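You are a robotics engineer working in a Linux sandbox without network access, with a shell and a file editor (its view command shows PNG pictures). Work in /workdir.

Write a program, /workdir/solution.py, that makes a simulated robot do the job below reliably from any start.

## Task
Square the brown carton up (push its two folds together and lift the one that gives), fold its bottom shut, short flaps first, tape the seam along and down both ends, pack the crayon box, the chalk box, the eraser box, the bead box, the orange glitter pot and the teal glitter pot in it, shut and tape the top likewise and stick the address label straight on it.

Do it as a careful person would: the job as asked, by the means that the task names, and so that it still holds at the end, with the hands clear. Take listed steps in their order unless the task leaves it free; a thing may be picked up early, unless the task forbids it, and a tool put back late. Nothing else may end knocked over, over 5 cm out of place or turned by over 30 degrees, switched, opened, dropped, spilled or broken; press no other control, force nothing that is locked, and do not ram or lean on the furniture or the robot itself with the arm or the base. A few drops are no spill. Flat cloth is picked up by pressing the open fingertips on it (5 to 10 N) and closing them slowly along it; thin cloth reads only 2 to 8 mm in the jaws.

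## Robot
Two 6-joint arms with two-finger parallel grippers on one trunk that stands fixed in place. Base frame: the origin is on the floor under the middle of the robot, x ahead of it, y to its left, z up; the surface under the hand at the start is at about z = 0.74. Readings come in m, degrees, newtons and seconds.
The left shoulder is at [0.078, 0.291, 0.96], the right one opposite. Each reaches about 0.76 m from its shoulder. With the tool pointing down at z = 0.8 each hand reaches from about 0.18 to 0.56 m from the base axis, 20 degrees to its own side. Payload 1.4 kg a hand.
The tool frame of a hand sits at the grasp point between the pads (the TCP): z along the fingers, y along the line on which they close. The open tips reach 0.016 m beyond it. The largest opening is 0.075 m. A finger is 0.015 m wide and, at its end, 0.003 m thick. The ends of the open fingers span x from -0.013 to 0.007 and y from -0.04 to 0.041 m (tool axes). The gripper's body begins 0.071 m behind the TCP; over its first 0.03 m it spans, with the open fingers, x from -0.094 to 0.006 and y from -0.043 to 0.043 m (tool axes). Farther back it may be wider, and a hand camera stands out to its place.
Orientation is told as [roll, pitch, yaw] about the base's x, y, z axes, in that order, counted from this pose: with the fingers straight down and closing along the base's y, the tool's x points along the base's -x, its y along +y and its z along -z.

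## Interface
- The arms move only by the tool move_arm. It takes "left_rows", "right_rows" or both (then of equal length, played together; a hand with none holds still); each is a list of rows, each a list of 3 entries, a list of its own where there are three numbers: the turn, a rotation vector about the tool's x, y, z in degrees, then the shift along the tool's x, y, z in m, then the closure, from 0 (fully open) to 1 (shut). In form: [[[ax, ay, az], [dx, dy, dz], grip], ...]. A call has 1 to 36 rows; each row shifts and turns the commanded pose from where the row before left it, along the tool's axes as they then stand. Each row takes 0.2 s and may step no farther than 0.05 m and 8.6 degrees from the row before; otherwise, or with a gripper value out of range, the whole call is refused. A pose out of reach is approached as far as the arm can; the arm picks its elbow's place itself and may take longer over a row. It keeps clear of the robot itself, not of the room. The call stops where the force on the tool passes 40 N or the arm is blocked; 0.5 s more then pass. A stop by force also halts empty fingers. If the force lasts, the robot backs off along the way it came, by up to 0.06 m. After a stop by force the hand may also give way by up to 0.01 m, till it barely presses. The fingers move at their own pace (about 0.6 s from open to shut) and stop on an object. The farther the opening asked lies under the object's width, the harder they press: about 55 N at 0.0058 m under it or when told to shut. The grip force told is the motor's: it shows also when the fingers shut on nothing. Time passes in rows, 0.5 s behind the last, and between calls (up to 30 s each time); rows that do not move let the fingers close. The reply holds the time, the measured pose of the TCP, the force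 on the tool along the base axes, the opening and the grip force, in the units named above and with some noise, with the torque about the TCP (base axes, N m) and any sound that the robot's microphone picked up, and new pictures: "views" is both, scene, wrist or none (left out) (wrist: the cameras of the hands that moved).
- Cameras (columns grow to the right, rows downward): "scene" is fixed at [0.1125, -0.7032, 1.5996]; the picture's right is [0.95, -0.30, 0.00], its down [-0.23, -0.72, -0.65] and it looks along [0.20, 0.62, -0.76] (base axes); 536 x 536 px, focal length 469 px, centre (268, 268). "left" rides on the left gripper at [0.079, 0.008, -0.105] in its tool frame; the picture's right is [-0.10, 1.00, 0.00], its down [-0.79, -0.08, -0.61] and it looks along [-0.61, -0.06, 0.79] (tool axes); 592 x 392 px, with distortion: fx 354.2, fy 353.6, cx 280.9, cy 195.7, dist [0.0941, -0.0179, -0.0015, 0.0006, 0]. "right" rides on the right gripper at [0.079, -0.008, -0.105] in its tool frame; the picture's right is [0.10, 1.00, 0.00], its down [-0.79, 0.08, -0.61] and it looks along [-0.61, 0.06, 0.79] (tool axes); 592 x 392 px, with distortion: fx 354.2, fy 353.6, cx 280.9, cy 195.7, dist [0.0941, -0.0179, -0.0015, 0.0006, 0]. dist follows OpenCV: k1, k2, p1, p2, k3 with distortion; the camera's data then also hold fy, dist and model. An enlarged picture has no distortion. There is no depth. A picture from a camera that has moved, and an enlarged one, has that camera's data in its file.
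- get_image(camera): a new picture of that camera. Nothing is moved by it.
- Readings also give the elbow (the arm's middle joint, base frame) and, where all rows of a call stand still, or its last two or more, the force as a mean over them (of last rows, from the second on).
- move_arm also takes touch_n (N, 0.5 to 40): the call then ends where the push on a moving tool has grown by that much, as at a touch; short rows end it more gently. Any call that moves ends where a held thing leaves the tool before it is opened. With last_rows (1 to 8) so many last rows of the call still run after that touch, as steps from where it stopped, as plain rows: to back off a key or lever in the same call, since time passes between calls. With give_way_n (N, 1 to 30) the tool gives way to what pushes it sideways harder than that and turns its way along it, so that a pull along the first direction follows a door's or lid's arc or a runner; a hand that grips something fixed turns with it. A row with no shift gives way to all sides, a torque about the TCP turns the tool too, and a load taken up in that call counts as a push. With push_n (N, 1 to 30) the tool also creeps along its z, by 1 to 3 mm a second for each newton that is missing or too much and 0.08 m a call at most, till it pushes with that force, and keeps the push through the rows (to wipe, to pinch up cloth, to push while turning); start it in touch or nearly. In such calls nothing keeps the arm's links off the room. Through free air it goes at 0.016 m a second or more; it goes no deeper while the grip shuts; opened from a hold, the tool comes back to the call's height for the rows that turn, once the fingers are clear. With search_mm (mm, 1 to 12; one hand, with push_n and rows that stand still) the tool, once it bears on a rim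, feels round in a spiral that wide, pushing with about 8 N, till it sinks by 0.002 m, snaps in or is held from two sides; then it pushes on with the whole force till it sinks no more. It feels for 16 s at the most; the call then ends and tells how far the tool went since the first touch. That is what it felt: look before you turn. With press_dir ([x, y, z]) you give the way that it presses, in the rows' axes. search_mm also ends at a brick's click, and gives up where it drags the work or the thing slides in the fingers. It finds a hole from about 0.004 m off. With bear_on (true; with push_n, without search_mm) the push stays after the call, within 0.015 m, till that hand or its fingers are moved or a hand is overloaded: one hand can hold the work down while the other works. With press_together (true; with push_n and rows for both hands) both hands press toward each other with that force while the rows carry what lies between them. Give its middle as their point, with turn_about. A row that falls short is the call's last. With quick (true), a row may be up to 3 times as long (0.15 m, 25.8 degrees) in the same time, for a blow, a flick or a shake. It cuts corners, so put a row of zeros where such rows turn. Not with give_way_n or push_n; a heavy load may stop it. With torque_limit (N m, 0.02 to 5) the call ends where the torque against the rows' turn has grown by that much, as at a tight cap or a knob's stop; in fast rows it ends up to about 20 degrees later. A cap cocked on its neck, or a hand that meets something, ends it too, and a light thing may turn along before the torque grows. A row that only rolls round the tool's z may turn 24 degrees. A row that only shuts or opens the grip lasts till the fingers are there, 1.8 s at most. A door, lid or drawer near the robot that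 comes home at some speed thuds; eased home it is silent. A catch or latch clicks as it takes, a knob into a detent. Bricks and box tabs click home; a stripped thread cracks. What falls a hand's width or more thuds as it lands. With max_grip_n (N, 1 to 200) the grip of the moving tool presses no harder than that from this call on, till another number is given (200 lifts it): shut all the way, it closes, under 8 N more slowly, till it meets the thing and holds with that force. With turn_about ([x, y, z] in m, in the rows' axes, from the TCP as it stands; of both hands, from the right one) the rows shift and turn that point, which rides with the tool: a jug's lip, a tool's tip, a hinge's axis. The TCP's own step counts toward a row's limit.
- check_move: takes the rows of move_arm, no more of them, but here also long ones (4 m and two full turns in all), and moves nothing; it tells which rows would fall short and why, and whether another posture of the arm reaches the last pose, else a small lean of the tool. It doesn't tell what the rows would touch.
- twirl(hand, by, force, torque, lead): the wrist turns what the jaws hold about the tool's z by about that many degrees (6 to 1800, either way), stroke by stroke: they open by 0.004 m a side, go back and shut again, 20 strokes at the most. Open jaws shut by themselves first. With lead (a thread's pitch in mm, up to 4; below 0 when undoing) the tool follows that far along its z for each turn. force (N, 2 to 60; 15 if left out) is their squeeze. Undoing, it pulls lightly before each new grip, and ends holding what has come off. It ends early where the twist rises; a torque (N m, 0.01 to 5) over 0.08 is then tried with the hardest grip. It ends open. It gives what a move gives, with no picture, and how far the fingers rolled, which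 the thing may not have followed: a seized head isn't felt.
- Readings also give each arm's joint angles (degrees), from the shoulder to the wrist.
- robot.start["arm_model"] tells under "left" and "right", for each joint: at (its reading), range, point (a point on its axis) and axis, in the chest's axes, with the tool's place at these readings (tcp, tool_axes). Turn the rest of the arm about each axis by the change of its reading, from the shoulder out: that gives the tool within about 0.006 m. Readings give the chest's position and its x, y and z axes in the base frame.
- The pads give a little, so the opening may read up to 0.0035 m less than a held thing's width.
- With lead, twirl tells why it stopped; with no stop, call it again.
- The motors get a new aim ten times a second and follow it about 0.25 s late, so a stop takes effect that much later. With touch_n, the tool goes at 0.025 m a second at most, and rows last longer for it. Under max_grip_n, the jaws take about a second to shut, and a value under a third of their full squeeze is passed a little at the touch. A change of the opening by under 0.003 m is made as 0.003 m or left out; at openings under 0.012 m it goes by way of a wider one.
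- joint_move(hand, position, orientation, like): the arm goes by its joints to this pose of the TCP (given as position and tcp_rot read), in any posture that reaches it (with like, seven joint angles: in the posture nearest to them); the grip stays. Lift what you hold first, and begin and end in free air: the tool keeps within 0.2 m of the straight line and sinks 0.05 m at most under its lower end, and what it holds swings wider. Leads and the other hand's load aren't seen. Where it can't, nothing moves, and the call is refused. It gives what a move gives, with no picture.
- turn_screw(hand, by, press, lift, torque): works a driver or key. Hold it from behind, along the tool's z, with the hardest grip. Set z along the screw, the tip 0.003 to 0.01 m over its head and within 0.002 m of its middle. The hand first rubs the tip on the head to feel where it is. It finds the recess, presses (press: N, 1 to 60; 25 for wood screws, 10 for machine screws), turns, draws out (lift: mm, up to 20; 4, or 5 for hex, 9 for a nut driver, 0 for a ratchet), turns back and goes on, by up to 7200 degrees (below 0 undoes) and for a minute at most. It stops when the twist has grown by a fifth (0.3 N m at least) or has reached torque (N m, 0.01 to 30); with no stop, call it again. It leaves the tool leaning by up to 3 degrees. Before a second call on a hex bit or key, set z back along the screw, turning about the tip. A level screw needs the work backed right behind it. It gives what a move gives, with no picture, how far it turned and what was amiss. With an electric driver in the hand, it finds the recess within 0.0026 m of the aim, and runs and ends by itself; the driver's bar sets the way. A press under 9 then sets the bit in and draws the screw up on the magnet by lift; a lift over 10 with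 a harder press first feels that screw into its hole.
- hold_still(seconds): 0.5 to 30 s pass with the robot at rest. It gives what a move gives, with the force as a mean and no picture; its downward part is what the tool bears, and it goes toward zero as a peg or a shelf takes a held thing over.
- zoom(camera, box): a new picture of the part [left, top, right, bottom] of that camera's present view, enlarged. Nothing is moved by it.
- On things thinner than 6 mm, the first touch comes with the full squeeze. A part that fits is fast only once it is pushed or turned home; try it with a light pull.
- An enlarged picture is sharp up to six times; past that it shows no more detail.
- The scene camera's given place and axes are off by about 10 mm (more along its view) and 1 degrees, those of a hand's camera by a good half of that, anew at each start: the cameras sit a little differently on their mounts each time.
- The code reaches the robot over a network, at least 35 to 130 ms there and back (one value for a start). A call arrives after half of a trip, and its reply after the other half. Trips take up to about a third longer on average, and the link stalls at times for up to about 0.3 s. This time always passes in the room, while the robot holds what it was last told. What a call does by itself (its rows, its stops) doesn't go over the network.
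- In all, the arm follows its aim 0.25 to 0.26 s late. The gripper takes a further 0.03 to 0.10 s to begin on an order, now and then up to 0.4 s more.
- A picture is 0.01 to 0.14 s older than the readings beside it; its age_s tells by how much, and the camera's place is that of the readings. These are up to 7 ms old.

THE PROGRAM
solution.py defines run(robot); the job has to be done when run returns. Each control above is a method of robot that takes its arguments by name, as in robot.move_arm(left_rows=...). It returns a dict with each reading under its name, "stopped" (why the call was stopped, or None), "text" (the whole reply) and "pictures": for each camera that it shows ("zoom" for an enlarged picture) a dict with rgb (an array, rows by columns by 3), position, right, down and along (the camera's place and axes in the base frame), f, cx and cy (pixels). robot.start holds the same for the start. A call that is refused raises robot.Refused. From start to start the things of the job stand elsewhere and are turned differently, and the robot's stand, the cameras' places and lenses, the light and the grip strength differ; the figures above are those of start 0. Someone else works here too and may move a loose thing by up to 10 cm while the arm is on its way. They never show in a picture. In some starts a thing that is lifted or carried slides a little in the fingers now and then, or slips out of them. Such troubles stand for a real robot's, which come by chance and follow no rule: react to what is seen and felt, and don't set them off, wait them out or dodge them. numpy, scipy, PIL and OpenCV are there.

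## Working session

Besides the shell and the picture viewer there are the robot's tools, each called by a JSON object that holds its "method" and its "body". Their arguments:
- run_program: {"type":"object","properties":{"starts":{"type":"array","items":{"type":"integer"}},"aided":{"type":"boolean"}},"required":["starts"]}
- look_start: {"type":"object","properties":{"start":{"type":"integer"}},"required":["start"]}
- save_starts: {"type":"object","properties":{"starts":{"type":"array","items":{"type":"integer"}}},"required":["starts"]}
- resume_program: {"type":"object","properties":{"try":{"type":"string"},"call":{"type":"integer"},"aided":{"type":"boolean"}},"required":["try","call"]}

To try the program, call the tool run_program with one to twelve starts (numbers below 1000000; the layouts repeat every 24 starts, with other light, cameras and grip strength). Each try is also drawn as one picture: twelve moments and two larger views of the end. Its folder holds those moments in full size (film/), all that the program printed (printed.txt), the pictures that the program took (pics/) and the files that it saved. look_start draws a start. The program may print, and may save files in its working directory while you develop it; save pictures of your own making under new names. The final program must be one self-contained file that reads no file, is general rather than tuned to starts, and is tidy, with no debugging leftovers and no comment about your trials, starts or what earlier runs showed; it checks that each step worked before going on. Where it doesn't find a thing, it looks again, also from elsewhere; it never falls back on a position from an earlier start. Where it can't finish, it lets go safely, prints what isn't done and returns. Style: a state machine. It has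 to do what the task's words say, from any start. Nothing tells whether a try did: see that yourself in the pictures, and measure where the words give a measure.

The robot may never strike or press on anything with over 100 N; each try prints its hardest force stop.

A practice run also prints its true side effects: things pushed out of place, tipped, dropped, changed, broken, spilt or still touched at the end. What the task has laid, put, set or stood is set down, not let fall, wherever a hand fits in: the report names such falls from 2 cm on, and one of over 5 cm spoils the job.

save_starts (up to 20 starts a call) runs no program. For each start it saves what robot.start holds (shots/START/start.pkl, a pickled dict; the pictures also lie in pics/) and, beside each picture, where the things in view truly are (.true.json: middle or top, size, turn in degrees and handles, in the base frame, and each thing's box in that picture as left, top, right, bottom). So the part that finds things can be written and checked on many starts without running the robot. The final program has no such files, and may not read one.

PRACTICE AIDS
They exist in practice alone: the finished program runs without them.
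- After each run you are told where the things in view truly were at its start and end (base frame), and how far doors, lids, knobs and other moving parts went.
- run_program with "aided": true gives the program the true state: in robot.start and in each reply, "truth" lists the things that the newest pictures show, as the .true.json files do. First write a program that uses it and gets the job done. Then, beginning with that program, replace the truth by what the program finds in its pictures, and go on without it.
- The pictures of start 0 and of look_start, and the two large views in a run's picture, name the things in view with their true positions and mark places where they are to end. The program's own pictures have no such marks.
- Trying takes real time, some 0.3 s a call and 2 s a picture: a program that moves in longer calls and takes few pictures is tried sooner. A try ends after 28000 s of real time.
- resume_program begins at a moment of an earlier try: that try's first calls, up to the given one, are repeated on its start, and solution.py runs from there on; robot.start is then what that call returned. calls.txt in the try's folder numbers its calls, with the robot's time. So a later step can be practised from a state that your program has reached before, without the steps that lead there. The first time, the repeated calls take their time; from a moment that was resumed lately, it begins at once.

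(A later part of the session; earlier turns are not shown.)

```bash
cd /workdir; python3 - << 'EOF'
import re
s=open('src/kin.py').read()
s=s.replace('''def rot(axis, deg):
    return Rotation.from_rotvec(unit(axis) * np.radians(deg)).as_matrix()
''','''def rot(axis, deg):
    x, y, z = unit(axis)
    cross = np.array([[0, -z, y], [z, 0, -x], [-y, x, 0]])
    a = np.radians(deg)
    return np.eye(3) + np.sin(a) * cross + (1 - np.cos(a)) * cross @ cross
''').replace('''    return Rotation.from_rotvec(np.radians(v)).as_matrix()
''','''    return rot(v, np.linalg.norm(v))
''')
open('src/kin.py','w').write(s)
EOF
cat > dev/fk2.py << 'EOF'
from fitkin import *
for run in ['runs/007_start12','runs/007_start14','runs/007_start20']:
    for h in HANDS:
        E,W=prep(run,h)
        for parts in (['off','mount','geom','base','flex','dirn'],['off','mount','geom','base','flex','dirn','sin'],['off','mount','geom','base','flex','play','dirn','stiff','sin','link']):
            x,idx,cam=solve(E,W,h,parts)
            if len(parts)!=7:
              for k in idx: 
                if k!='geom' and (len(parts)==6 or k in('sin','link','play','stiff')): print('    ',k,x[idx[k]].round(2))
EOF
time OMP_NUM_THREADS=1 python3 dev/fk2.py 2>&1 | sed "s/'//g"
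```

```text
left [off, mount, geom, base, flex, dirn] med 0.40 p90 1.10
     off [ 0.11 -0.47  0.51  0.37  1.79 -0.05]
     mount [ 8.84 -0.54 -8.64 -0.24  0.41  0.46]
     base [10.68 -5.76 -1.33 -0.14 -1.19 -0.12]
     flex [-0.    0.15  0.21  0.36  1.03  0.  ]
     dirn [-0.14 -0.19 -0.08 -0.11 -0.08 -0.06]
left [off, mount, geom, base, flex, dirn, sin] med 0.30 p90 0.85
left [off, mount, geom, base, flex, play, dirn, stiff, sin, link] med 0.22 p90 0.61
     play [ 0.   -0.01 -0.    0.11  0.04  0.  ]
     stiff [-0.11  0.03  0.02 -0.07 -0.08 -0.04]
     sin [ 0.09  1.56 -0.03 -0.39 -0.03  0.01  0.11  1.04  0.3   0.12  0.22  0.03]
     link [ 1.19 -0.29 -0.29 -0.29 -0.23  1.6   1.89  0.67  0.45  0.72 -1.6   0.  ]
right [off, mount, geom, base, flex, dirn] med 0.39 p90 1.09
     off [ 0.07  1.26  0.44  1.48  1.38 -7.32]
     mount [ 1.9  -1.04  3.75  0.57  0.1   2.04]
     base [ 8.78  5.14  3.26  0.18 -1.27  0.04]
     flex [0.   0.03 0.   0.46 1.1  0.  ]
     dirn [-0.14 -0.09 -0.11 -0.14 -0.1  -0.08]
right [off, mount, geom, base, flex, dirn, sin] med 0.35 p90 1.04
right [off, mount, geom, base, flex, play, dirn, stiff, sin, link] med 0.28 p90 0.77
     play [0.   1.25 0.38 0.08 0.11 0.  ]
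     stiff [-0.23 -0.12 -0.07 -0.1  -0.2  -0.1 ]
     sin [-0.08 -0.86  0.02  0.33  0.13  0.    0.2  -1.01  0.43  0.5   0.19 -0.02]
     link [ 1.78  0.02  0.02  0.02  2.99 -0.16 -3.11 -0.02  1.06 -0.04 -0.16  0.  ]
left [off, mount, geom, base, flex, dirn] med 0.40 p90 1.32
     off [-0.14  0.24  0.55  2.36  0.4  -0.44]
     mount [ 3.02 -2.25 -2.07 -0.27 -0.82 -1.47]
     base [11.94 -2.92 -3.8  -0.7  -1.31  0.15]
     flex [-0.    0.08 -0.01  0.74  1.62  0.  ]
     dirn [-0.13 -0.06 -0.01 -0.07 -0.14 -0.17]
left [off, mount, geom, base, flex, dirn, sin] med 0.38 p90 1.22
left [off, mount, geom, base, flex, play, dirn, stiff, sin, link] med 0.31 p90 0.81
     play [ 0.   -0.9   1.9   0.12 -0.   -0.  ]
     stiff [-0.3  -0.09 -0.11 -0.13 -0.14 -0.38]
     sin [ 0.22 -2.8  -0.31  0.31  0.36  0.01  0.29 -0.17  0.79  0.49  0.37 -0.16]
     link [-1.01 -0.27 -0.27 -0.27  0.03  1.52 -5.89  2.48  4.94  0.78 -1.52  0.  ]
right [off, mount, geom, base, flex, dirn] med 0.40 p90 1.11
     off [-0.07  0.17  0.1   0.66 -0.4   1.6 ]
     mount [ 2.5   2.8   1.64  0.19  0.56 -0.52]
     base [ 4.59 -1.37 -0.15 -0.42 -0.56 -0.07]
     flex [ 0.    0.03  0.02  0.25 -0.05  0.  ]
     dirn [-0.14 -0.07 -0.03 -0.09 -0.15 -0.24]
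right [off, mount, geom, base, flex, dirn, sin] med 0.37 p90 1.04
right [off, mount, geom, base, flex, play, dirn, stiff, sin, link] med 0.28 p90 0.88
     play [ 0.    1.1  -0.81  0.02  0.12 -0.  ]
     stiff [-0.26 -0.05 -0.03 -0.07 -0.19 -0.38]
     sin [ 0.24  5.29 -0.54  0.64  0.05 -0.02  0.13  1.27  0.08  0.47 -0.73 -0.04]
     link [ 2.62  0.16  0.16  0.16  2.66  0.05 -0.69 -1.77 -0.8   3.23  0.05  0.  ]
left [off, mount, geom, base, flex, dirn] med 0.34 p90 1.02
     off [ 0.11 -0.84  0.49  2.49  1.01  5.99]
     mount [-4.29 -0.57 -4.25 -0.14 -0.07  1.11]
     base [11.86 -0.35 -4.87  0.11 -0.74 -0.11]
     flex [-0.    0.09  0.01  0.62  0.66  0.  ]
     dirn [-0.13 -0.06 -0.01 -0.07 -0.05 -0.08]
left [off, mount, geom, base, flex, dirn, sin] med 0.27 p90 0.80
left [off, mount, geom, base, flex, play, dirn, stiff, sin, link] med 0.21 p90 0.54
     play [-0.   -0.4   1.21  0.05  0.08 -0.  ]
     stiff [-0.2  -0.13 -0.09 -0.11 -0.03 -0.08]
     sin [-0.   -0.08 -0.12  0.75 -0.24  0.01 -0.01  0.57  0.57  0.58  1.56 -0.02]
     link [ 3.41 -0.43 -0.43 -0.43 -0.01  1.21  1.96  1.38  1.54 -1.6  -1.21  0.  ]
right [off, mount, geom, base, flex, dirn] med 0.38 p90 1.27
     off [ 0.14  0.65 -0.06 -0.42  1.87 -7.16]
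     mount [-7.63  7.35  5.85  0.42 -0.31  4.51]
     base [-2.08  3.09  3.03  0.16 -0.83  0.16]
     flex [ 0.    0.03  0.04  0.45  1.05 -0.  ]
     dirn [-0.18 -0.08 -0.01 -0.04 -0.1  -0.08]
right [off, mount, geom, base, flex, dirn, sin] med 0.37 p90 1.23
right [off, mount, geom, base, flex, play, dirn, stiff, sin, link] med 0.30 p90 0.87
     play [-0.   -0.04  0.8   0.09  0.13  0.  ]
     stiff [-0.34 -0.07 -0.03 -0.04 -0.14 -0.23]
     sin [ 0.06 -1.17  0.2  -0.42 -0.07 -0.01  0.04 -0.78  0.6   0.43  0.04  0.01]
     link [-1.69 -0.08 -0.08 -0.08 -0.32  1.15  0.3   0.33  0.1  -0.36  1.15  0.  ]
real	2m34.495s
user	2m34.095s
sys	0m0.193s
```

```bash
cd /workdir; ls . src dev runs
cat > dev/trk.py << 'EOF'
from fitkin import *
for run in ['runs/007_start12','runs/007_start14','runs/007_start20']:
    for h in HANDS:
        E,W=prep(run,h)
        err=np.array([e['q']-e['qc'] for e in E]); D=np.array([e['dir'] for e in E]); T=np.array([e['tau'] for e in E])
        s=run[-2:]+h[0]
        for j in range(6):
            ok=(np.abs(D[:,j])>.9)&(np.abs(err[:,j])<6)
            A=np.c_[D[ok,j],np.ones(ok.sum())]; c=np.linalg.lstsq(A,err[ok,j],rcond=None)[0]
            s+=' | j%d dir %.2f bias %.2f sd %.2f'%(j+1,c[0],c[1],np.std(err[ok,j]-A@c))
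        print(s)
E,W=prep('runs/007_start14','right')
for e in E[:14]:
    dq=np.diff(np.vstack([e['prev'],e['Q']]),axis=0)[-1]
    print(dq.round(1),(e['q']-e['qc']).round(1))
EOF
OMP_NUM_THREADS=1 python3 dev/trk.py
```

```text
.:
__pycache__
dev
pics
runs
shots
solution.py
src
start0
tmp

dev:
build.sh
devlib.py
e1.py
e2.py
e3.py
e4.py
fitcal.py
fitkin.py
fk2.py
last.sh
mont.py

runs:
003_start12
004_start12
005_start12
006_start12
007_start12
007_start14
007_start20

src:
cam.py
kin.py
12l | j1 dir -0.32 bias -0.16 sd 0.31 | j2 dir -0.96 bias -0.17 sd 0.43 | j3 dir -1.09 bias 0.07 sd 0.27 | j4 dir -1.09 bias -0.02 sd 0.60 | j5 dir -1.01 bias -0.10 sd 0.19 | j6 dir -0.98 bias -0.04 sd 0.32
12r | j1 dir -0.14 bias -0.85 sd 0.56 | j2 dir -1.68 bias -0.01 sd 1.34 | j3 dir -0.85 bias -1.06 sd 2.28 | j4 dir -1.25 bias 1.30 sd 1.84 | j5 dir -1.12 bias -1.25 sd 0.63 | j6 dir -1.04 bias -1.72 sd 0.82
14l | j1 dir -0.27 bias 0.30 sd 0.26 | j2 dir -1.08 bias -0.07 sd 0.51 | j3 dir -1.01 bias 0.31 sd 0.41 | j4 dir -1.37 bias -0.20 sd 0.32 | j5 dir -1.15 bias 0.24 sd 0.26 | j6 dir -0.98 bias 0.07 sd 0.28
14r | j1 dir -0.26 bias 0.01 sd 0.19 | j2 dir -1.33 bias 0.19 sd 0.47 | j3 dir -1.01 bias 0.17 sd 0.86 | j4 dir -1.11 bias -0.15 sd 0.56 | j5 dir -0.87 bias 0.00 sd 0.18 | j6 dir -1.10 bias -0.27 sd 0.34
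20l | j1 dir -0.37 bias -0.12 sd 0.22 | j2 dir -1.01 bias -0.12 sd 0.58 | j3 dir -0.86 bias 0.26 sd 0.59 | j4 dir -1.19 bias -0.02 sd 0.64 | j5 dir -1.01 bias -0.02 sd 0.17 | j6 dir -0.91 bias -0.09 sd 0.19
20r | j1 dir -0.22 bias 0.01 sd 0.22 | j2 dir -1.45 bias 0.16 sd 0.56 | j3 dir -1.03 bias -0.27 sd 0.43 | j4 dir -1.16 bias 0.27 sd 0.48 | j5 dir -1.12 bias 0.07 sd 0.25 | j6 dir -0.82 bias 0.19 sd 0.23
[ 3.3  6.  -9.4  1.  -0.9  6.8] [-0.1 -0.9  0.3 -0.1  0.8 -1.1]
[-3.6 -2.9  6.4 -2.4 -3.5 -9.6] [ 0.3  1.6 -0.6  0.5  0.9  1.5]
[ 1.7 -2.4  5.2 -4.9  2.7 -6.2] [-0.2  1.5 -0.7  1.  -0.8  1.3]
[-5.   2.  -4.   4.4 -5.7  0.2] [ 0.1 -0.6  0.3 -0.8  0.7 -0.9]
[ 6.4  7.8 -9.   5.8  7.1  8.2] [-0.1 -1.8  2.1 -1.6 -1.  -1.4]
[-0.1 -2.2  5.  -5.3 -0.5  7.7] [ 0.3  1.3 -0.5  0.9  0.6 -1.1]
[-1.3 -0.8  1.2 -0.2 -0.3 -9. ] [ 0.5  2.  -1.7 -0.3  0.9  1.3]
[ 0.7  1.4 -1.2  1.1 -0.1  8.4] [-0.3 -0.7  0.9 -0.8 -0.8 -1.1]
[ 0.3 -2.2  0.5  0.7 -1.   8.3] [ 0.1  1.9 -0.1 -1.   1.2 -1. ]
[-1.2  3.1 -0.7 -2.6 -2.5  6.2] [ 0.1 -0.5 -0.2  2.1  0.8 -1.6]
[-0.6 -3.3  3.   0.1 -0.2 -8. ] [ 0.6  1.5 -1.2  0.8 -0.3  1.2]
[ 8.3 -3.5 -1.   1.1  8.1 14. ] [ 0.2  0.3 -0.2  0.4 -0.7 -1.1]
[-0.3  4.2 -5.8  4.6  1.3 -8.1] [ 0.4 -0.8  0.8 -0.8 -0.8  0.9]
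[-0.7 -0.8  3.3 -4.1 -0.4 -8.5] [ 0.3  2.  -1.1  1.3 -0.5  0.9]
```

```bash
cd /workdir
cat > dev/col.py << 'EOF'
import sys,pickle,json; sys.path.insert(0,'/workdir/src')
from cam import *
np.set_printoptions(precision=2,suppress=True,linewidth=200)
rows=[]
for s in range(24):
    d=pickle.load(open(f'shots/{s}/start.pkl','rb'))
    line='%2d'%s
    for c in ['scene','left','right']:
        rgb=d['pictures'][c]['rgb']; hsv=cv2.cvtColor(rgb,cv2.COLOR_RGB2HSV_FULL).astype(float); H=hsv[...,0]*360/256; S=hsv[...,1]/255; V=hsv[...,2]
        g=(H>105)&(H<175)&(S>.15)&(V>60); k=(H>20)&(H<48)&(S>.25)&(S<.62)&(V>110)
        f=lambda m: '%s h%3d s%.2f'%(np.median(rgb[m],0).astype(int),np.median(H[m]),np.median(S[m])) if m.sum()>2000 else '          -             '
        line+=' | '+f(g)+' '+f(k)
    if s%2==0: print(line)
D=pickle.load(open('runs/007_start14/cal.pkl','rb'))
for e in D['data'][:36:5]:
    rgb=e['pic']['rgb']; hsv=cv2.cvtColor(rgb,cv2.COLOR_RGB2HSV_FULL).astype(float); H=hsv[...,0]*360/256; S=hsv[...,1]/255; V=hsv[...,2]
    g=(H>105)&(H<175)&(S>.15)&(V>60); k=(H>20)&(H<48)&(S>.25)&(S<.62)&(V>110)
    print(np.median(rgb[g],0),np.median(rgb[k],0),rgb.mean())
EOF
python3 dev/col.py
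```

```text
 0 | [119 150 119] h122 s0.21 [179 141 105] h 30 s0.42 | [109 144 120] h140 s0.24 [171 143 109] h 32 s0.36 | [102 132 110] h136 s0.23 [168 138 104] h 30 s0.38
 2 | [107 148 133] h157 s0.28 [168 147 120] h 33 s0.28 | [115 155 134] h149 s0.26 [180 153 121] h 32 s0.33 | [116 159 142] h156 s0.27 [201 175 143] h 32 s0.29
 4 | [105 136 109] h127 s0.22 [173 138 100] h 30 s0.41 | [116 160 134] h144 s0.27 [186 162 123] h 36 s0.34 | [125 160 131] h130 s0.22 [198 161 119] h 32 s0.40
 6 | [107 141 115] h133 s0.24 [171 141 103] h 32 s0.40 | [127 167 140] h139 s0.24 [196 164 124] h 32 s0.37 | [118 144 113] h111 s0.21 [194 150 107] h 29 s0.45
 8 | [122 163 147] h156 s0.25 [194 164 135] h 29 s0.30 | [167 227 194] h146 s0.26 [237 201 172] h 26 s0.27 | [155 208 178] h146 s0.25 [240 207 163] h 35 s0.32
10 | [109 152 127] h144 s0.28 [170 146 113] h 35 s0.35 | [112 149 125] h142 s0.25 [183 153 117] h 32 s0.36 | [122 158 133] h137 s0.23 [201 165 125] h 30 s0.38
12 | [ 93 127  99] h130 s0.27 [151 126  88] h 35 s0.42 | [107 138 107] h119 s0.23 [156 122  93] h 28 s0.41 | [105 141 112] h132 s0.25 [182 151 110] h 33 s0.40
14 | [109 139 111] h123 s0.22 [172 137  99] h 30 s0.42 | [119 155 127] h132 s0.23 [176 140 113] h 26 s0.36 | [113 151 125] h137 s0.25 [187 158 118] h 33 s0.37
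16 | [128 172 143] h140 s0.25 [189 159 129] h 28 s0.31 | [147 194 156] h132 s0.24 [234 196 145] h 35 s0.38 | [155 201 163] h130 s0.23 [248 208 154] h 33 s0.38
18 | [ 95 131 103] h133 s0.27 [150 125  93] h 36 s0.40 | [116 156 126] h135 s0.26 [188 160 117] h 36 s0.38 | [146 188 148] h122 s0.22 [234 191 136] h 33 s0.42
20 | [121 159 122] h122 s0.24 [194 159 110] h 35 s0.43 | [120 157 126] h127 s0.23 [195 160 116] h 33 s0.40 | [141 179 139] h118 s0.23 [240 196 139] h 33 s0.42
22 | [119 154 127] h133 s0.23 [166 133 107] h 26 s0.35 | [125 162 132] h130 s0.23 [194 159 118] h 32 s0.39 | [140 187 156] h139 s0.25 [214 180 122] h 33 s0.38
[114. 148. 121.] [178. 146. 107.] 104.83738250367715
[113. 147. 120.] [179. 147. 108.] 107.29660065039529
[117. 151. 123.] [181. 148. 109.] 106.48232240531348
[125. 162. 133.] [197. 161. 120.] 120.01162466675859
[115. 148. 121.] [178. 146. 108.] 103.46917517006803
[117. 151. 123.] [183. 149. 111.] 114.67598306214377
[119. 154. 126.] [188. 154. 114.] 116.27877223524546
[123. 159. 129.] [202. 165. 123.] 129.73785392535393
```

```bash
cd /workdir; cat > dev/ortho.py << 'EOF'
import sys,pickle,json; sys.path.insert(0,'/workdir/src')
from cam import *
from PIL import Image, ImageDraw
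xs=np.arange(1.0,.1,-.004); ys=np.arange(.75,-.7,-.004)
G=np.stack(np.meshgrid(xs,ys,indexing='ij'),-1); G=np.concatenate([G,np.full(G.shape[:2]+(1,),.74)],-1)
W=Image.new('RGB',(len(ys)*4,len(xs)*6))
for s in range(24):
    d=pickle.load(open(f'shots/{s}/start.pkl','rb')); c=Camera(d['pictures']['scene']); px=c.project(G)
    im=c.sample(px); im[~c.shows(px)]=0; im=Image.fromarray(im.astype(np.uint8)); dr=ImageDraw.Draw(im)
    for x in (.2,.4,.6,.8): dr.line([(0,(1-x)/.004),(400,(1-x)/.004)],fill=(255,255,255) if x!=.6 else (255,0,0))
    dr.line([(.75/.004,0),(.75/.004,300)],fill=(255,255,255)); dr.text((3,3),str(s),fill=(255,255,0))
    W.paste(im,((s%4)*len(ys),(s//4)*len(xs)))
W.save('tmp/z.png')
EOF
python3 dev/ortho.py
```

```text
(no output)
```

View /workdir/tmp/z.png

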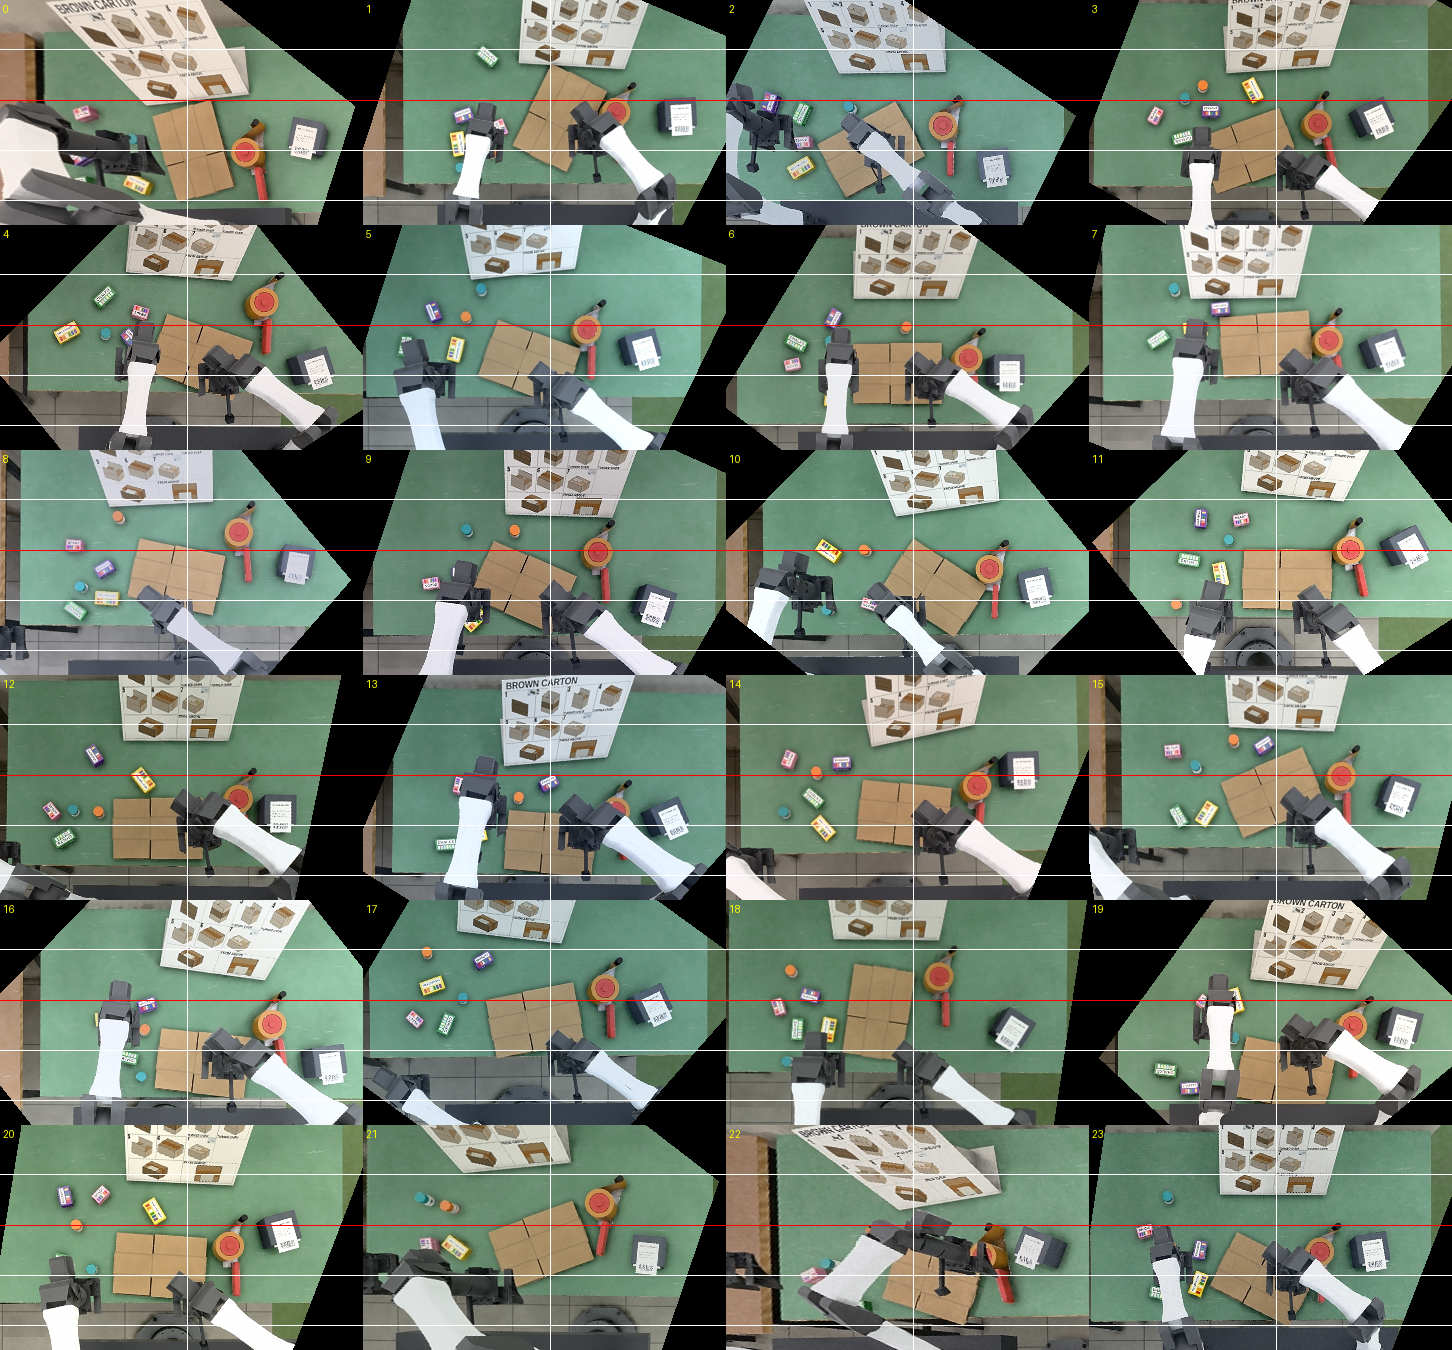

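```bash
cd /workdir; mkdir -p old; cp src/kin.py src/cam.py dev/; mv src/* old/; cat > src/a_head.py << 'EOF'
"""Erect, tape, pack, close and label a carton with two soft arms.

The job is a state machine (class Job). The arms first calibrate themselves on the flat carton.
Lengths are in metres, angles in degrees, places in the robot's base frame.
"""
from collections import namedtuple

import cv2
import numpy as np
from scipy import ndimage
from scipy.optimize import least_squares
from scipy.spatial.transform import Rotation

X, Y, Z = np.eye(3)
HANDS = ("left", "right")
SIDE = {"left": 1.0, "right": -1.0}
TABLE = 0.74


class Trouble(Exception):
    """A step did not work and could not be put right."""


# ---------------------------------------------------------------- geometry

def vec(*numbers):
    return np.array(numbers, float)


def norm(v):
    return float(np.linalg.norm(v))


def unit(v):
    return np.asarray(v, float) / (np.linalg.norm(v) + 1e-12)


def sin(degrees):
    return np.sin(np.radians(degrees))


def cos(degrees):
    return np.cos(np.radians(degrees))


def heading(v):
    return float(np.degrees(np.arctan2(v[1], v[0])))


def wrap(angle, period=360.0):
    return (angle + period / 2) % period - period / 2


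def rot(axis, degrees):
    x, y, z = unit(axis)
    cross = np.array([[0, -z, y], [z, 0, -x], [-y, x, 0]])
    return np.eye(3) + sin(degrees) * cross + (1 - cos(degrees)) * cross @ cross


def rotvec(R):
    return np.degrees(Rotation.from_matrix(R).as_rotvec())


def from_rotvec(v):
    return rot(v, norm(v))


def axes(z, x=None, y=None):
    """Right-handed axes from the z axis and a hint for one of the others."""
    z = unit(z)
    y = unit(np.cross(z, x)) if x is not None else unit(np.asarray(y, float) - np.dot(y, z) * z)
    return np.column_stack([np.cross(y, z), y, z])


class Pose(namedtuple("Pose", "p R")):
    """A place and a turn. `a @ b` chains poses, `a @ points` maps points out of the frame."""

    def __matmul__(self, other):
        if isinstance(other, Pose):
            return Pose(self.p + self.R @ other.p, self.R @ other.R)
        return self.p + np.asarray(other, float) @ self.R.T

    def inverse(self):
        return Pose(-self.R.T @ self.p, self.R.T)

    def local(self, points):
        return (np.asarray(points, float) - self.p) @ self.R

    def shifted(self, by):
        return Pose(self.p + by, self.R)

    def turned(self, R, about):
        return Pose(about + R @ (self.p - about), R @ self.R)

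    def toward(self, other, part):
        turn = from_rotvec(part * rotvec(self.R.T @ other.R))
        return Pose(self.p + part * (other.p - self.p), self.R @ turn)

    @property
    def yaw(self):
        return heading(self.R[:, 0])


def level(x, y, z, yaw):
    return Pose(vec(x, y, z), rot(Z, yaw))


Block = namedtuple("Block", "pose half")


def block(frame, low, high):
    """The box between two corners of a frame."""
    low, high = np.asarray(low, float), np.asarray(high, float)
    return Block(Pose(frame @ ((low + high) / 2), frame.R), np.abs(high - low) / 2)


def distance_to(box, points):
    beyond = np.abs(box.pose.local(points)) - box.half
    return np.linalg.norm(np.maximum(beyond, 0), axis=-1) + np.minimum(beyond.max(-1), 0)


BASE = level(0, 0, 0, 0)

EOF
cat > src/b_arm.py << 'EOF'

# ---------------------------------------------------------------- the arms

DOWN = np.diag([-1.0, 1.0, -1.0])
TIP = vec(-0.003, 0, 0.016)
WIDEST = 0.075
LIMITS = vec((-148, 173), (-88, 118), (2, 175), (-88, 88), (2, 178), (-118, 118))
FRICTION = vec(0.25, 1.05, 0.9, 1.05, 0.95, 0.9)
WIND_UP = vec(0.2, 0.06, 0.05, 0.09, 0.13, 0.18)

# An arm's errors: joint zeros, shift and tilt of its foot, sag of four joints under their load,
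# shift and tilt of its camera. The usual values, and how far they may lie from them.
USUAL_ERRORS = vec(0, 0, .3, 1.2, .8, 0, .006, 0, 0, 0, -.8, 0, .06, .04, .45, .9, 0, 0, 0, 0, 0, 0)
ERROR_SPREAD = vec(.3, .8, .6, 1.5, 1.5, 6, .006, .005, .005, .5, .6, .3, .06, .08, .2, .4,
                   .005, .005, .005, .45, .45, .45)

# Balls that cover the hand, in the tool's axes: x, y, z, radius.
FINGER_BALLS = vec((-.003, .002, .008, .008), (-.008, .006, -.012, .014), (-.02, .012, -.04, .023),
                   (-.02, .014, -.065, .025), (-.07, .012, -.065, .022))
PALM_BALLS = vec(*[(x, y, -.088, .026) for x in (-.016, -.072) for y in (-.026, .026)],
                 (-.044, 0, -.125, .036), (.025, 0, -.115, .012), (.052, 0, -.11, .012),
                 (.079, 0, -.112, .021))


def chain(hand, q):
    """Tool places, tool axes, points along the links and joint loads for rows of joint angles."""
    s = SIDE[hand]
    q = np.atleast_2d(q)[:, :, None]
    out = cos(q[:, 0]) * X - s * sin(q[:, 0]) * Y
    across = np.cross(Z, out)

    def pitched(angle):
        return cos(angle) * out - sin(angle) * Z, sin(angle) * out + cos(angle) * Z

    shoulder = vec(.06, .3 * s, .96) + .02 * out
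    elbow = shoulder + .264 * pitched(q[:, 1])[1]
    ahead, above = pitched(q[:, 1] + q[:, 2] - 90)
    wrist = elbow + .245 * ahead + .06 * above
    link, up = pitched(q[:, 1] + q[:, 2] + q[:, 3] - 90)
    knuckle = wrist + .074 * link
    swing, roll = s * (q[:, 4] - 90), -s * q[:, 5]
    z = cos(swing) * link + sin(swing) * across
    side = cos(swing) * across - sin(swing) * link
    x = sin(roll) * side - cos(roll) * up
    p = knuckle + .1663 * z + .044 * x
    masses = [(1, 1.47, (shoulder + elbow) / 2), (2, .98, (elbow + wrist) / 2),
              (3, .47, .3 * wrist + .7 * knuckle), (4, 1.0, knuckle + .052 * z)]
    joints = [(1, shoulder, across), (2, elbow, across), (3, wrist, across), (4, knuckle, s * up)]
    loads = [sum((np.cross(middle - at, -9.81 * mass * Z) * axis).sum(1)
                 for link_number, mass, middle in masses if link_number >= number)
             for number, at, axis in joints]
    links = [shoulder, elbow, elbow + .06 * above, wrist, knuckle, knuckle + .055 * up]
    return p, np.stack([x, np.cross(z, x), z], -1), np.stack(links, 1), np.stack(loads, 1)


def joint_angles(hand, pose):
    """The joint angles (elbow up) of a tool pose; beyond reach the elbow leaves its range."""
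    s = SIDE[hand]
    x, z = pose.R[:, 0], pose.R[:, 2]
    knuckle = pose.p - .1663 * z - .044 * x - vec(.06, .3 * s, .96)
    pan = heading(knuckle)
    out, across = vec(cos(pan), sin(pan), 0), vec(-sin(pan), cos(pan), 0)
    link = unit(z - (z @ across) * across)
    wrist = knuckle - .074 * link - .02 * out
    upper, fore = .264, np.hypot(.245, .06)
    span = (wrist @ wrist - upper ** 2 - fore ** 2) / (2 * upper * fore)
    bend = np.degrees(np.arccos(np.clip(span, -1, 1)))
    q2 = heading((wrist[2], wrist @ out)) - heading((upper + fore * cos(bend), fore * sin(bend)))
    q3 = bend + heading((.245, .06)) - 100 * max(span - 1, 0)
    q4 = wrap(heading((link @ out, -link[2])) - q2 - q3 + 90)
    q5 = 90 + s * heading((z @ link, z @ across))
    under = np.cross(across, link)
    q6 = -s * heading((under @ x, np.cross(under, x) @ z))
    return vec(-s * pan, q2, q3, q4, q5, q6)


def room_in_joints(q):
    """Degrees left to the nearest joint stop, to a straight elbow or to a locked wrist."""
    q = np.asarray(q)
    stops = np.minimum(q - LIMITS[:, 0], LIMITS[:, 1] - q).min(-1)
    return np.minimum(stops, np.minimum(q[..., 2] - 24, 78 - np.abs(q[..., 4] - 90)))


def foot_error(hand, errors):
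    foot, tilt = vec(.06, .3 * SIDE[hand], .919), from_rotvec(errors[9:12])
    return Pose(foot - tilt @ foot + errors[6:9], tilt)


def joint_errors(hand, q, errors):
    return errors[:6] + np.pad(errors[12:16] * chain(hand, q)[3], ((0, 0), (1, 1)))


def true_chain(hand, q, errors):
    """Where the tool and the links really are at these motor angles."""
    p, R, links, _ = chain(hand, q + joint_errors(hand, q, errors))
    foot = foot_error(hand, errors)
    return foot @ p, foot.R @ R, foot @ links


def read_pose(reply, hand):
    turn = Rotation.from_euler("xyz", reply[hand + "_tcp_rot"], degrees=True).as_matrix()
    return Pose(np.array(reply[hand + "_position"], float), turn @ DOWN)


def tip_at(point, R):
    """The tool pose that puts the middle between the fingertips at a point."""
    return Pose(np.asarray(point, float) - R @ TIP, R)


class Arm:
    """One arm: its calibration, its last readings and what it was last told."""

    def __init__(self, hand, reply):
        self.hand = hand
        self.errors = USUAL_ERRORS.copy()
        self.sent = read_pose(reply, hand)
        self.q = self.aim = joint_angles(hand, self.sent)
        self.lead = np.zeros(6)
        self.width = reply[hand + "_gripper_width"]
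        self.grip = float(np.clip(1 - self.width / WIDEST, 0, 1))
        self.load = np.zeros((0, 4))
        picture = reply["pictures"][hand]
        self.mount = self.sent.inverse() @ Camera(picture).pose

    def read(self, reply):
        self.q = joint_angles(self.hand, read_pose(reply, self.hand))
        self.width = reply[self.hand + "_gripper_width"]

    def pose_at(self, q):
        p, R, _ = true_chain(self.hand, q, self.errors)
        return Pose(p[0], R[0])

    @property
    def strain(self):
        """How far each motor is behind its command."""
        return self.aim + self.lead - self.q

    @property
    def pose(self):
        return self.pose_at(self.q - WIND_UP * self.strain)

    @property
    def aimed(self):
        return self.pose_at(self.aim)

    @property
    def tip(self):
        return self.pose @ TIP

    def angles(self, pose):
        """The motor angles that really bring the tool to a pose."""
        q = joint_angles(self.hand, foot_error(self.hand, self.errors).inverse() @ pose)
        return q - joint_errors(self.hand, q, self.errors)[0]

    def room(self, *poses):
        return min(float(room_in_joints(self.angles(pose))) for pose in poses)

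    def balls(self, q, width=None):
        """Middles (rows by balls by 3) and radii of balls that cover the arm and its load."""
        p, R, links = true_chain(self.hand, q, self.errors)
        finger = FINGER_BALLS + vec(0, (self.width if width is None else width) / 2, 0, 0)
        tool = np.vstack([finger, finger * vec(1, -1, 1, 1), PALM_BALLS, self.load])
        spots = [(0, 1, .5, .05), (0, 1, .8, .05), (1, 2, .3, .06), (2, 3, .25, .04), (2, 3, .5, .04),
                 (2, 3, .75, .04), (2, 3, 1, .045), (3, 4, 1, .038), (4, 5, 1, .04)]
        along = np.stack([links[:, a] + part * (links[:, b] - links[:, a]) for a, b, part, _ in spots], 1)
        middles = np.concatenate([along, p[:, None] + np.einsum("nij,kj->nki", R, tool[:, :3])], 1)
        return middles, np.r_[[spot[3] for spot in spots], tool[:, 3]]

EOF
cat > src/c_cam.py << 'EOF'

# ---------------------------------------------------------------- pictures

TABLE_GREEN = vec(115, 150, 122)


class Camera:
    """A picture with the pose and the lens of the camera that took it."""

    def __init__(self, picture):
        self.rgb = np.asarray(picture["rgb"], np.float32)
        turn = np.column_stack([picture["right"], picture["down"], picture["along"]])
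        self.pose = Pose(np.array(picture["position"], float), Rotation.from_matrix(turn).as_matrix())
        self.f = vec(picture["f"], picture.get("fy", picture["f"]))
        self.c = vec(picture["cx"], picture["cy"]) - 0.5
        self.dist = np.array(picture.get("dist", np.zeros(5)), float)

    def placed(self, pose):
        other = object.__new__(Camera)
        other.__dict__.update(self.__dict__, pose=pose)
        return other

    def bend(self, n):
        k1, k2, p1, p2, k3 = self.dist
        x, y = n[..., 0], n[..., 1]
        r2 = np.minimum(x * x + y * y, 2.0)
        k = 1 + r2 * (k1 + r2 * (k2 + r2 * k3))
        return np.stack([x * k + 2 * p1 * x * y + p2 * (r2 + 2 * x * x),
                         y * k + p1 * (r2 + 2 * y * y) + 2 * p2 * x * y], -1)

    def project(self, points):
        local = self.pose.local(points)
        return self.bend(local[..., :2] / np.maximum(local[..., 2:], 1e-3)) * self.f + self.c

    def rays(self, pixels):
        goal = (np.asarray(pixels, float) - self.c) / self.f
        n = goal.copy()
        for _ in range(6):
            n += goal - self.bend(n)
        return np.concatenate([n, np.ones_like(n[..., :1])], -1) @ self.pose.R.T

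    def at_height(self, pixels, z):
        d = self.rays(pixels)
        return self.pose.p + d * ((z - self.pose.p[2]) / d[..., 2:])

    def shows(self, pixels, border=2):
        rows, columns = self.rgb.shape[:2]
        u, v = pixels[..., 0], pixels[..., 1]
        return (u > border) & (u < columns - 1 - border) & (v > border) & (v < rows - 1 - border)

    def sample(self, pixels, image=None):
        image = np.asarray(self.rgb if image is None else image, np.float32)
        grid = np.clip(pixels, -1e4, 1e4).astype(np.float32)
        flat = grid.ndim == 2
        grid = grid[None] if flat else grid
        values = cv2.remap(image, grid[..., 0], grid[..., 1], cv2.INTER_LINEAR,
                           borderMode=cv2.BORDER_REPLICATE)
        return values[0] if flat else values

    def smooth(self, sigma=0.7):
        return cv2.GaussianBlur(self.rgb, (0, 0), sigma)


def hsv(rgb):
    """Hue in degrees, saturation from 0 to 1 and value from 0 to 255."""
    pixels = np.asarray(rgb, np.float32)
    converted = cv2.cvtColor(pixels.reshape(1, -1, 3), cv2.COLOR_RGB2HSV).reshape(pixels.shape)
    return converted[..., 0], converted[..., 1], converted[..., 2]


def coloured(rgb, hues, saturations, values=(0, 999)):
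    h, s, v = hsv(rgb)
    return (((h - hues[0]) % 360 <= hues[1] - hues[0]) & (s >= saturations[0]) & (s <= saturations[1])
            & (v >= values[0]) & (v <= values[1]))


def is_table(rgb):
    return coloured(rgb, (100, 170), (.11, .45), (35, 999))


def is_board(rgb):
    return coloured(rgb, (20, 46), (.25, .56), (110, 999))


def colour_gains(rgb):
    """The gains that give the table its usual green, or None where too little of it shows."""
    table = coloured(rgb, (98, 178), (.13, .4), (70, 999))
    return TABLE_GREEN / np.median(rgb[table], 0) if table.mean() > .08 else None


def grid(low, high, step, z):
    """Points on a level plane: rows run along x, columns along y."""
    x, y = np.meshgrid(np.arange(low[0], high[0], step), np.arange(low[1], high[1], step), indexing="ij")
    return np.stack([x, y, np.full_like(x, z)], -1)


Edges = namedtuple("Edges", "points pixels normals")


def find_edges(camera, points, along, outward, reach, judge):
    """Where a model's edge points really lie in a picture, sought across the edge.

    `judge(inner, near_inner, near_outer, outer)` gets the colours on both sides of each place and
    rates it. Returns which points were found, their pixels and the edges' normals in the picture.
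    """
    pixels = camera.project(points)
    tangents = camera.project(points + along * 1e-3) - pixels
    normals = tangents[:, ::-1] * vec(-1, 1) / (np.linalg.norm(tangents, axis=1, keepdims=True) + 1e-9)
    normals *= np.sign(((camera.project(points + outward * 1e-3) - pixels) * normals).sum(1))[:, None]
    offsets = np.arange(-reach - 4, reach + 4.01, 0.5)
    spots = pixels[:, None] + offsets[None, :, None] * normals[:, None]
    colours = camera.sample(spots, camera.smooth())
    rating = judge(colours[:, :-16], colours[:, 7:-9], colours[:, 9:-7], colours[:, 16:])
    rating = np.where(camera.shows(spots[:, 8:-8], 5), rating, 0)
    rows = np.arange(len(points))
    best = rating.argmax(1)
    found = (rating[rows, best] > 0) & (best > 0) & (best < rating.shape[1] - 1)
    best = np.clip(best, 1, rating.shape[1] - 2)
    a, b, c = (rating[rows, best + k] for k in (-1, 0, 1))
    between = np.clip(.5 * (a - c) / np.minimum(a - 2 * b + c, -1e-6), -.5, .5)
    return found, pixels + (offsets[8:-8][best] + .5 * between)[:, None] * normals, normals


def edge_misfit(camera, edges, frame=BASE):
    return ((camera.project(frame @ edges.points) - edges.pixels) * edges.normals).sum(1)


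def strokes(segments):
    """Points, directions and outward directions along segments (start, end, outward, count)."""
    points = np.vstack([np.linspace(a, b, n) for a, b, _, n in segments])
    along = np.vstack([[unit(np.subtract(b, a))] * n for a, b, _, n in segments])
    return points, along, np.vstack([[out] * n for _, _, out, n in segments]).astype(float)

EOF
cat > src/d_body.py << 'EOF'

# ---------------------------------------------------------------- moving and looking

STAND = block(BASE, (-.16, -.41, .8), (.125, .41, .905))
MAST = block(BASE, (-.16, -.05, .8), (-.03, .05, 1.7))
CLUTTER = block(BASE, (.15, -1, .5), (1.2, 1, .80))
PARK = {hand: Pose(vec(.24, .56 * SIDE[hand], .95), rot(Z, 40 * SIDE[hand]) @ DOWN) for hand in HANDS}


class Body:
    """Both arms and the cameras, worked in true coordinates."""

    def __init__(self, robot):
        self.robot = robot
        self.arms = {hand: Arm(hand, robot.start) for hand in HANDS}
        self.left, self.right = self.arms["left"], self.arms["right"]
        self.scene = Camera(robot.start["pictures"]["scene"])
        self.scene.rgb = self.scene.rgb[:, :, :1]
        self.scene_error = BASE
        self.gains = {name: np.ones(3) for name in HANDS + ("scene",)}
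        self.obstacles = {"card": block(BASE, (.64, -.4, .7), (1.2, .4, 1.08))}
        self.random = np.random.default_rng(1)
        self.interrupted = None

    def read(self, reply):
        for arm in self.arms.values():
            arm.read(reply)
        return reply

    def other(self, hand):
        return self.right if hand == "left" else self.left

    def play(self, paths, **options):
        """Run rows of (motor angles, grip) for one or both hands; tell whether all of them ran.

        Each joint is told a little more than wanted, to make up for its friction."""
        count = max(len(path) for path in paths.values())
        commands = {hand: [] for hand in paths}
        for hand, path in paths.items():
            arm = self.arms[hand]
            aim, lead = arm.aim, arm.lead
            for q, grip in list(path) + [path[-1]] * (count - len(path)):
                pushed = np.clip(lead + 4 * (q - aim), np.minimum(lead, -FRICTION), np.maximum(lead, FRICTION))
                aim, lead = q, pushed
                p, R, _, _ = chain(hand, np.clip(aim + lead, LIMITS[:, 0] + .5, LIMITS[:, 1] - .5))
                commands[hand].append((Pose(p[0], R[0]), grip, aim, lead))
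        steps = {hand: [] for hand in paths}
        for k in range(count):
            spans = {hand: (commands[hand][k - 1][0] if k else self.arms[hand].sent, commands[hand][k][0])
                     for hand in paths}
            parts = int(max(max(norm(b.p - a.p) / .0495, norm(rotvec(a.R.T @ b.R)) / 8.5)
                            for a, b in spans.values())) + 1
            for hand, (a, b) in spans.items():
                steps[hand] += [(a.toward(b, (n + 1) / parts),) + commands[hand][k][1:] for n in range(parts)]
        for first in range(0, len(next(iter(steps.values()))), 36):
            if not self.send({hand: rows[first:first + 36] for hand, rows in steps.items()}, options):
                return False
        return True

    def send(self, steps, options):
        arguments = dict(options)
        for hand, rows in steps.items():
            arm = self.arms[hand]
            arguments[hand + "_rows"] = []
            for pose, arm.grip, arm.aim, arm.lead in rows:
                step = arm.sent.inverse() @ pose
                arguments[hand + "_rows"].append([rotvec(step.R).tolist(), step.p.tolist(), float(arm.grip)])
                arm.sent = pose
        reply = self.read(self.robot.move_arm(**arguments))
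        self.interrupted = reply["stopped"] or ("out of reach" if "out of reach" in reply["text"] else None)
        if self.interrupted:
            for hand in steps:
                arm = self.arms[hand]
                arm.sent, arm.aim, arm.lead = read_pose(reply, hand), arm.q, np.zeros(6)
        return not self.interrupted

    def move(self, left=None, right=None, speed=.15, spin=35, **options):
        """Take the hands through poses in straight lines, in step with each other.

        An entry is a pose, a grip, or both as a tuple."""
        ways = {hand: way if isinstance(way, list) else [way]
                for hand, way in (("left", left), ("right", right)) if way is not None}
        paths = {hand: [] for hand in ways}
        now = {hand: (self.arms[hand].aimed, self.arms[hand].grip) for hand in ways}
        for k in range(max(len(way) for way in ways.values())):
            goals = {}
            for hand, way in ways.items():
                entry = way[min(k, len(way) - 1)]
                goals[hand] = ((entry, now[hand][1]) if isinstance(entry, Pose)
                               else entry if isinstance(entry, tuple) else (now[hand][0], entry))
            rows = int(max(max(norm(goals[hand][0].p - now[hand][0].p) / speed,
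                               norm(rotvec(now[hand][0].R.T @ goals[hand][0].R)) / spin)
                           for hand in ways) * 5 - 1e-3) + 1
            for hand, (goal, grip) in goals.items():
                paths[hand] += [(self.arms[hand].angles(now[hand][0].toward(goal, (n + 1) / rows)), grip)
                                for n in range(rows)]
            now = goals
        for hand, path in paths.items():
            if room_in_joints([q for q, _ in path]).min() < min(-3, room_in_joints(self.arms[hand].aim) - 1):
                raise Trouble(f"the {hand} arm cannot reach")
        return self.play(paths, **options)

    def settle(self, *hands, within=.0015, tries=3):
        """In free air, work off what friction and load have left of the way."""
        for _ in range(tries):
            paths = {}
            for arm in (self.arms[hand] for hand in hands):
                pose, aimed = arm.pose, arm.aimed
                if norm(pose.p - aimed.p) + .002 * norm(rotvec(pose.R.T @ aimed.R)) > within + .001:
                    short = arm.aim - arm.q + WIND_UP * arm.strain
                    way = np.sign(short)
                    enough = np.maximum(way * arm.lead + np.abs(short), np.minimum(
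                        .85 * FRICTION, way * arm.strain + 1.7 * FRICTION))
                    arm.lead = np.where(np.abs(short) > .12, way * np.minimum(enough, 12), arm.lead)
                    paths[arm.hand] = [(arm.aim, arm.grip)] * 2
            if not paths or not self.play(paths):
                return

    def wait(self, seconds):
        self.read(self.robot.hold_still(seconds=seconds))

    def clearance(self, hand, q, obstacles, others=True):
        """For each row of motor angles, the least distance of the arm and its load from things."""
        middles, radii = self.arms[hand].balls(q)
        gaps = [(distance_to(box, middles) - radii).min(1) for box in obstacles]
        gaps += [(distance_to(box, middles[:, 4:]) - radii[4:]).min(1) for box in (STAND, MAST)]
        own = np.linalg.norm(middles[:, 9:, None] - middles[:, None, :3], axis=-1)
        gaps.append((own - radii[9:, None] - radii[:3]).min((1, 2)))
        if others:
            theirs, their_radii = self.other(hand).balls(self.other(hand).q)
            apart = np.linalg.norm(middles[:, :, None] - theirs[0], axis=-1)
            gaps.append((apart - radii[:, None] - their_radii).min((1, 2)))
        return np.min(gaps, 0)

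    def route(self, hand, goal):
        """Joint angles of a free way to the goal's angles: straight, or by one or two stops."""
        start = self.arms[hand].aim
        obstacles = [CLUTTER, *self.obstacles.values()]
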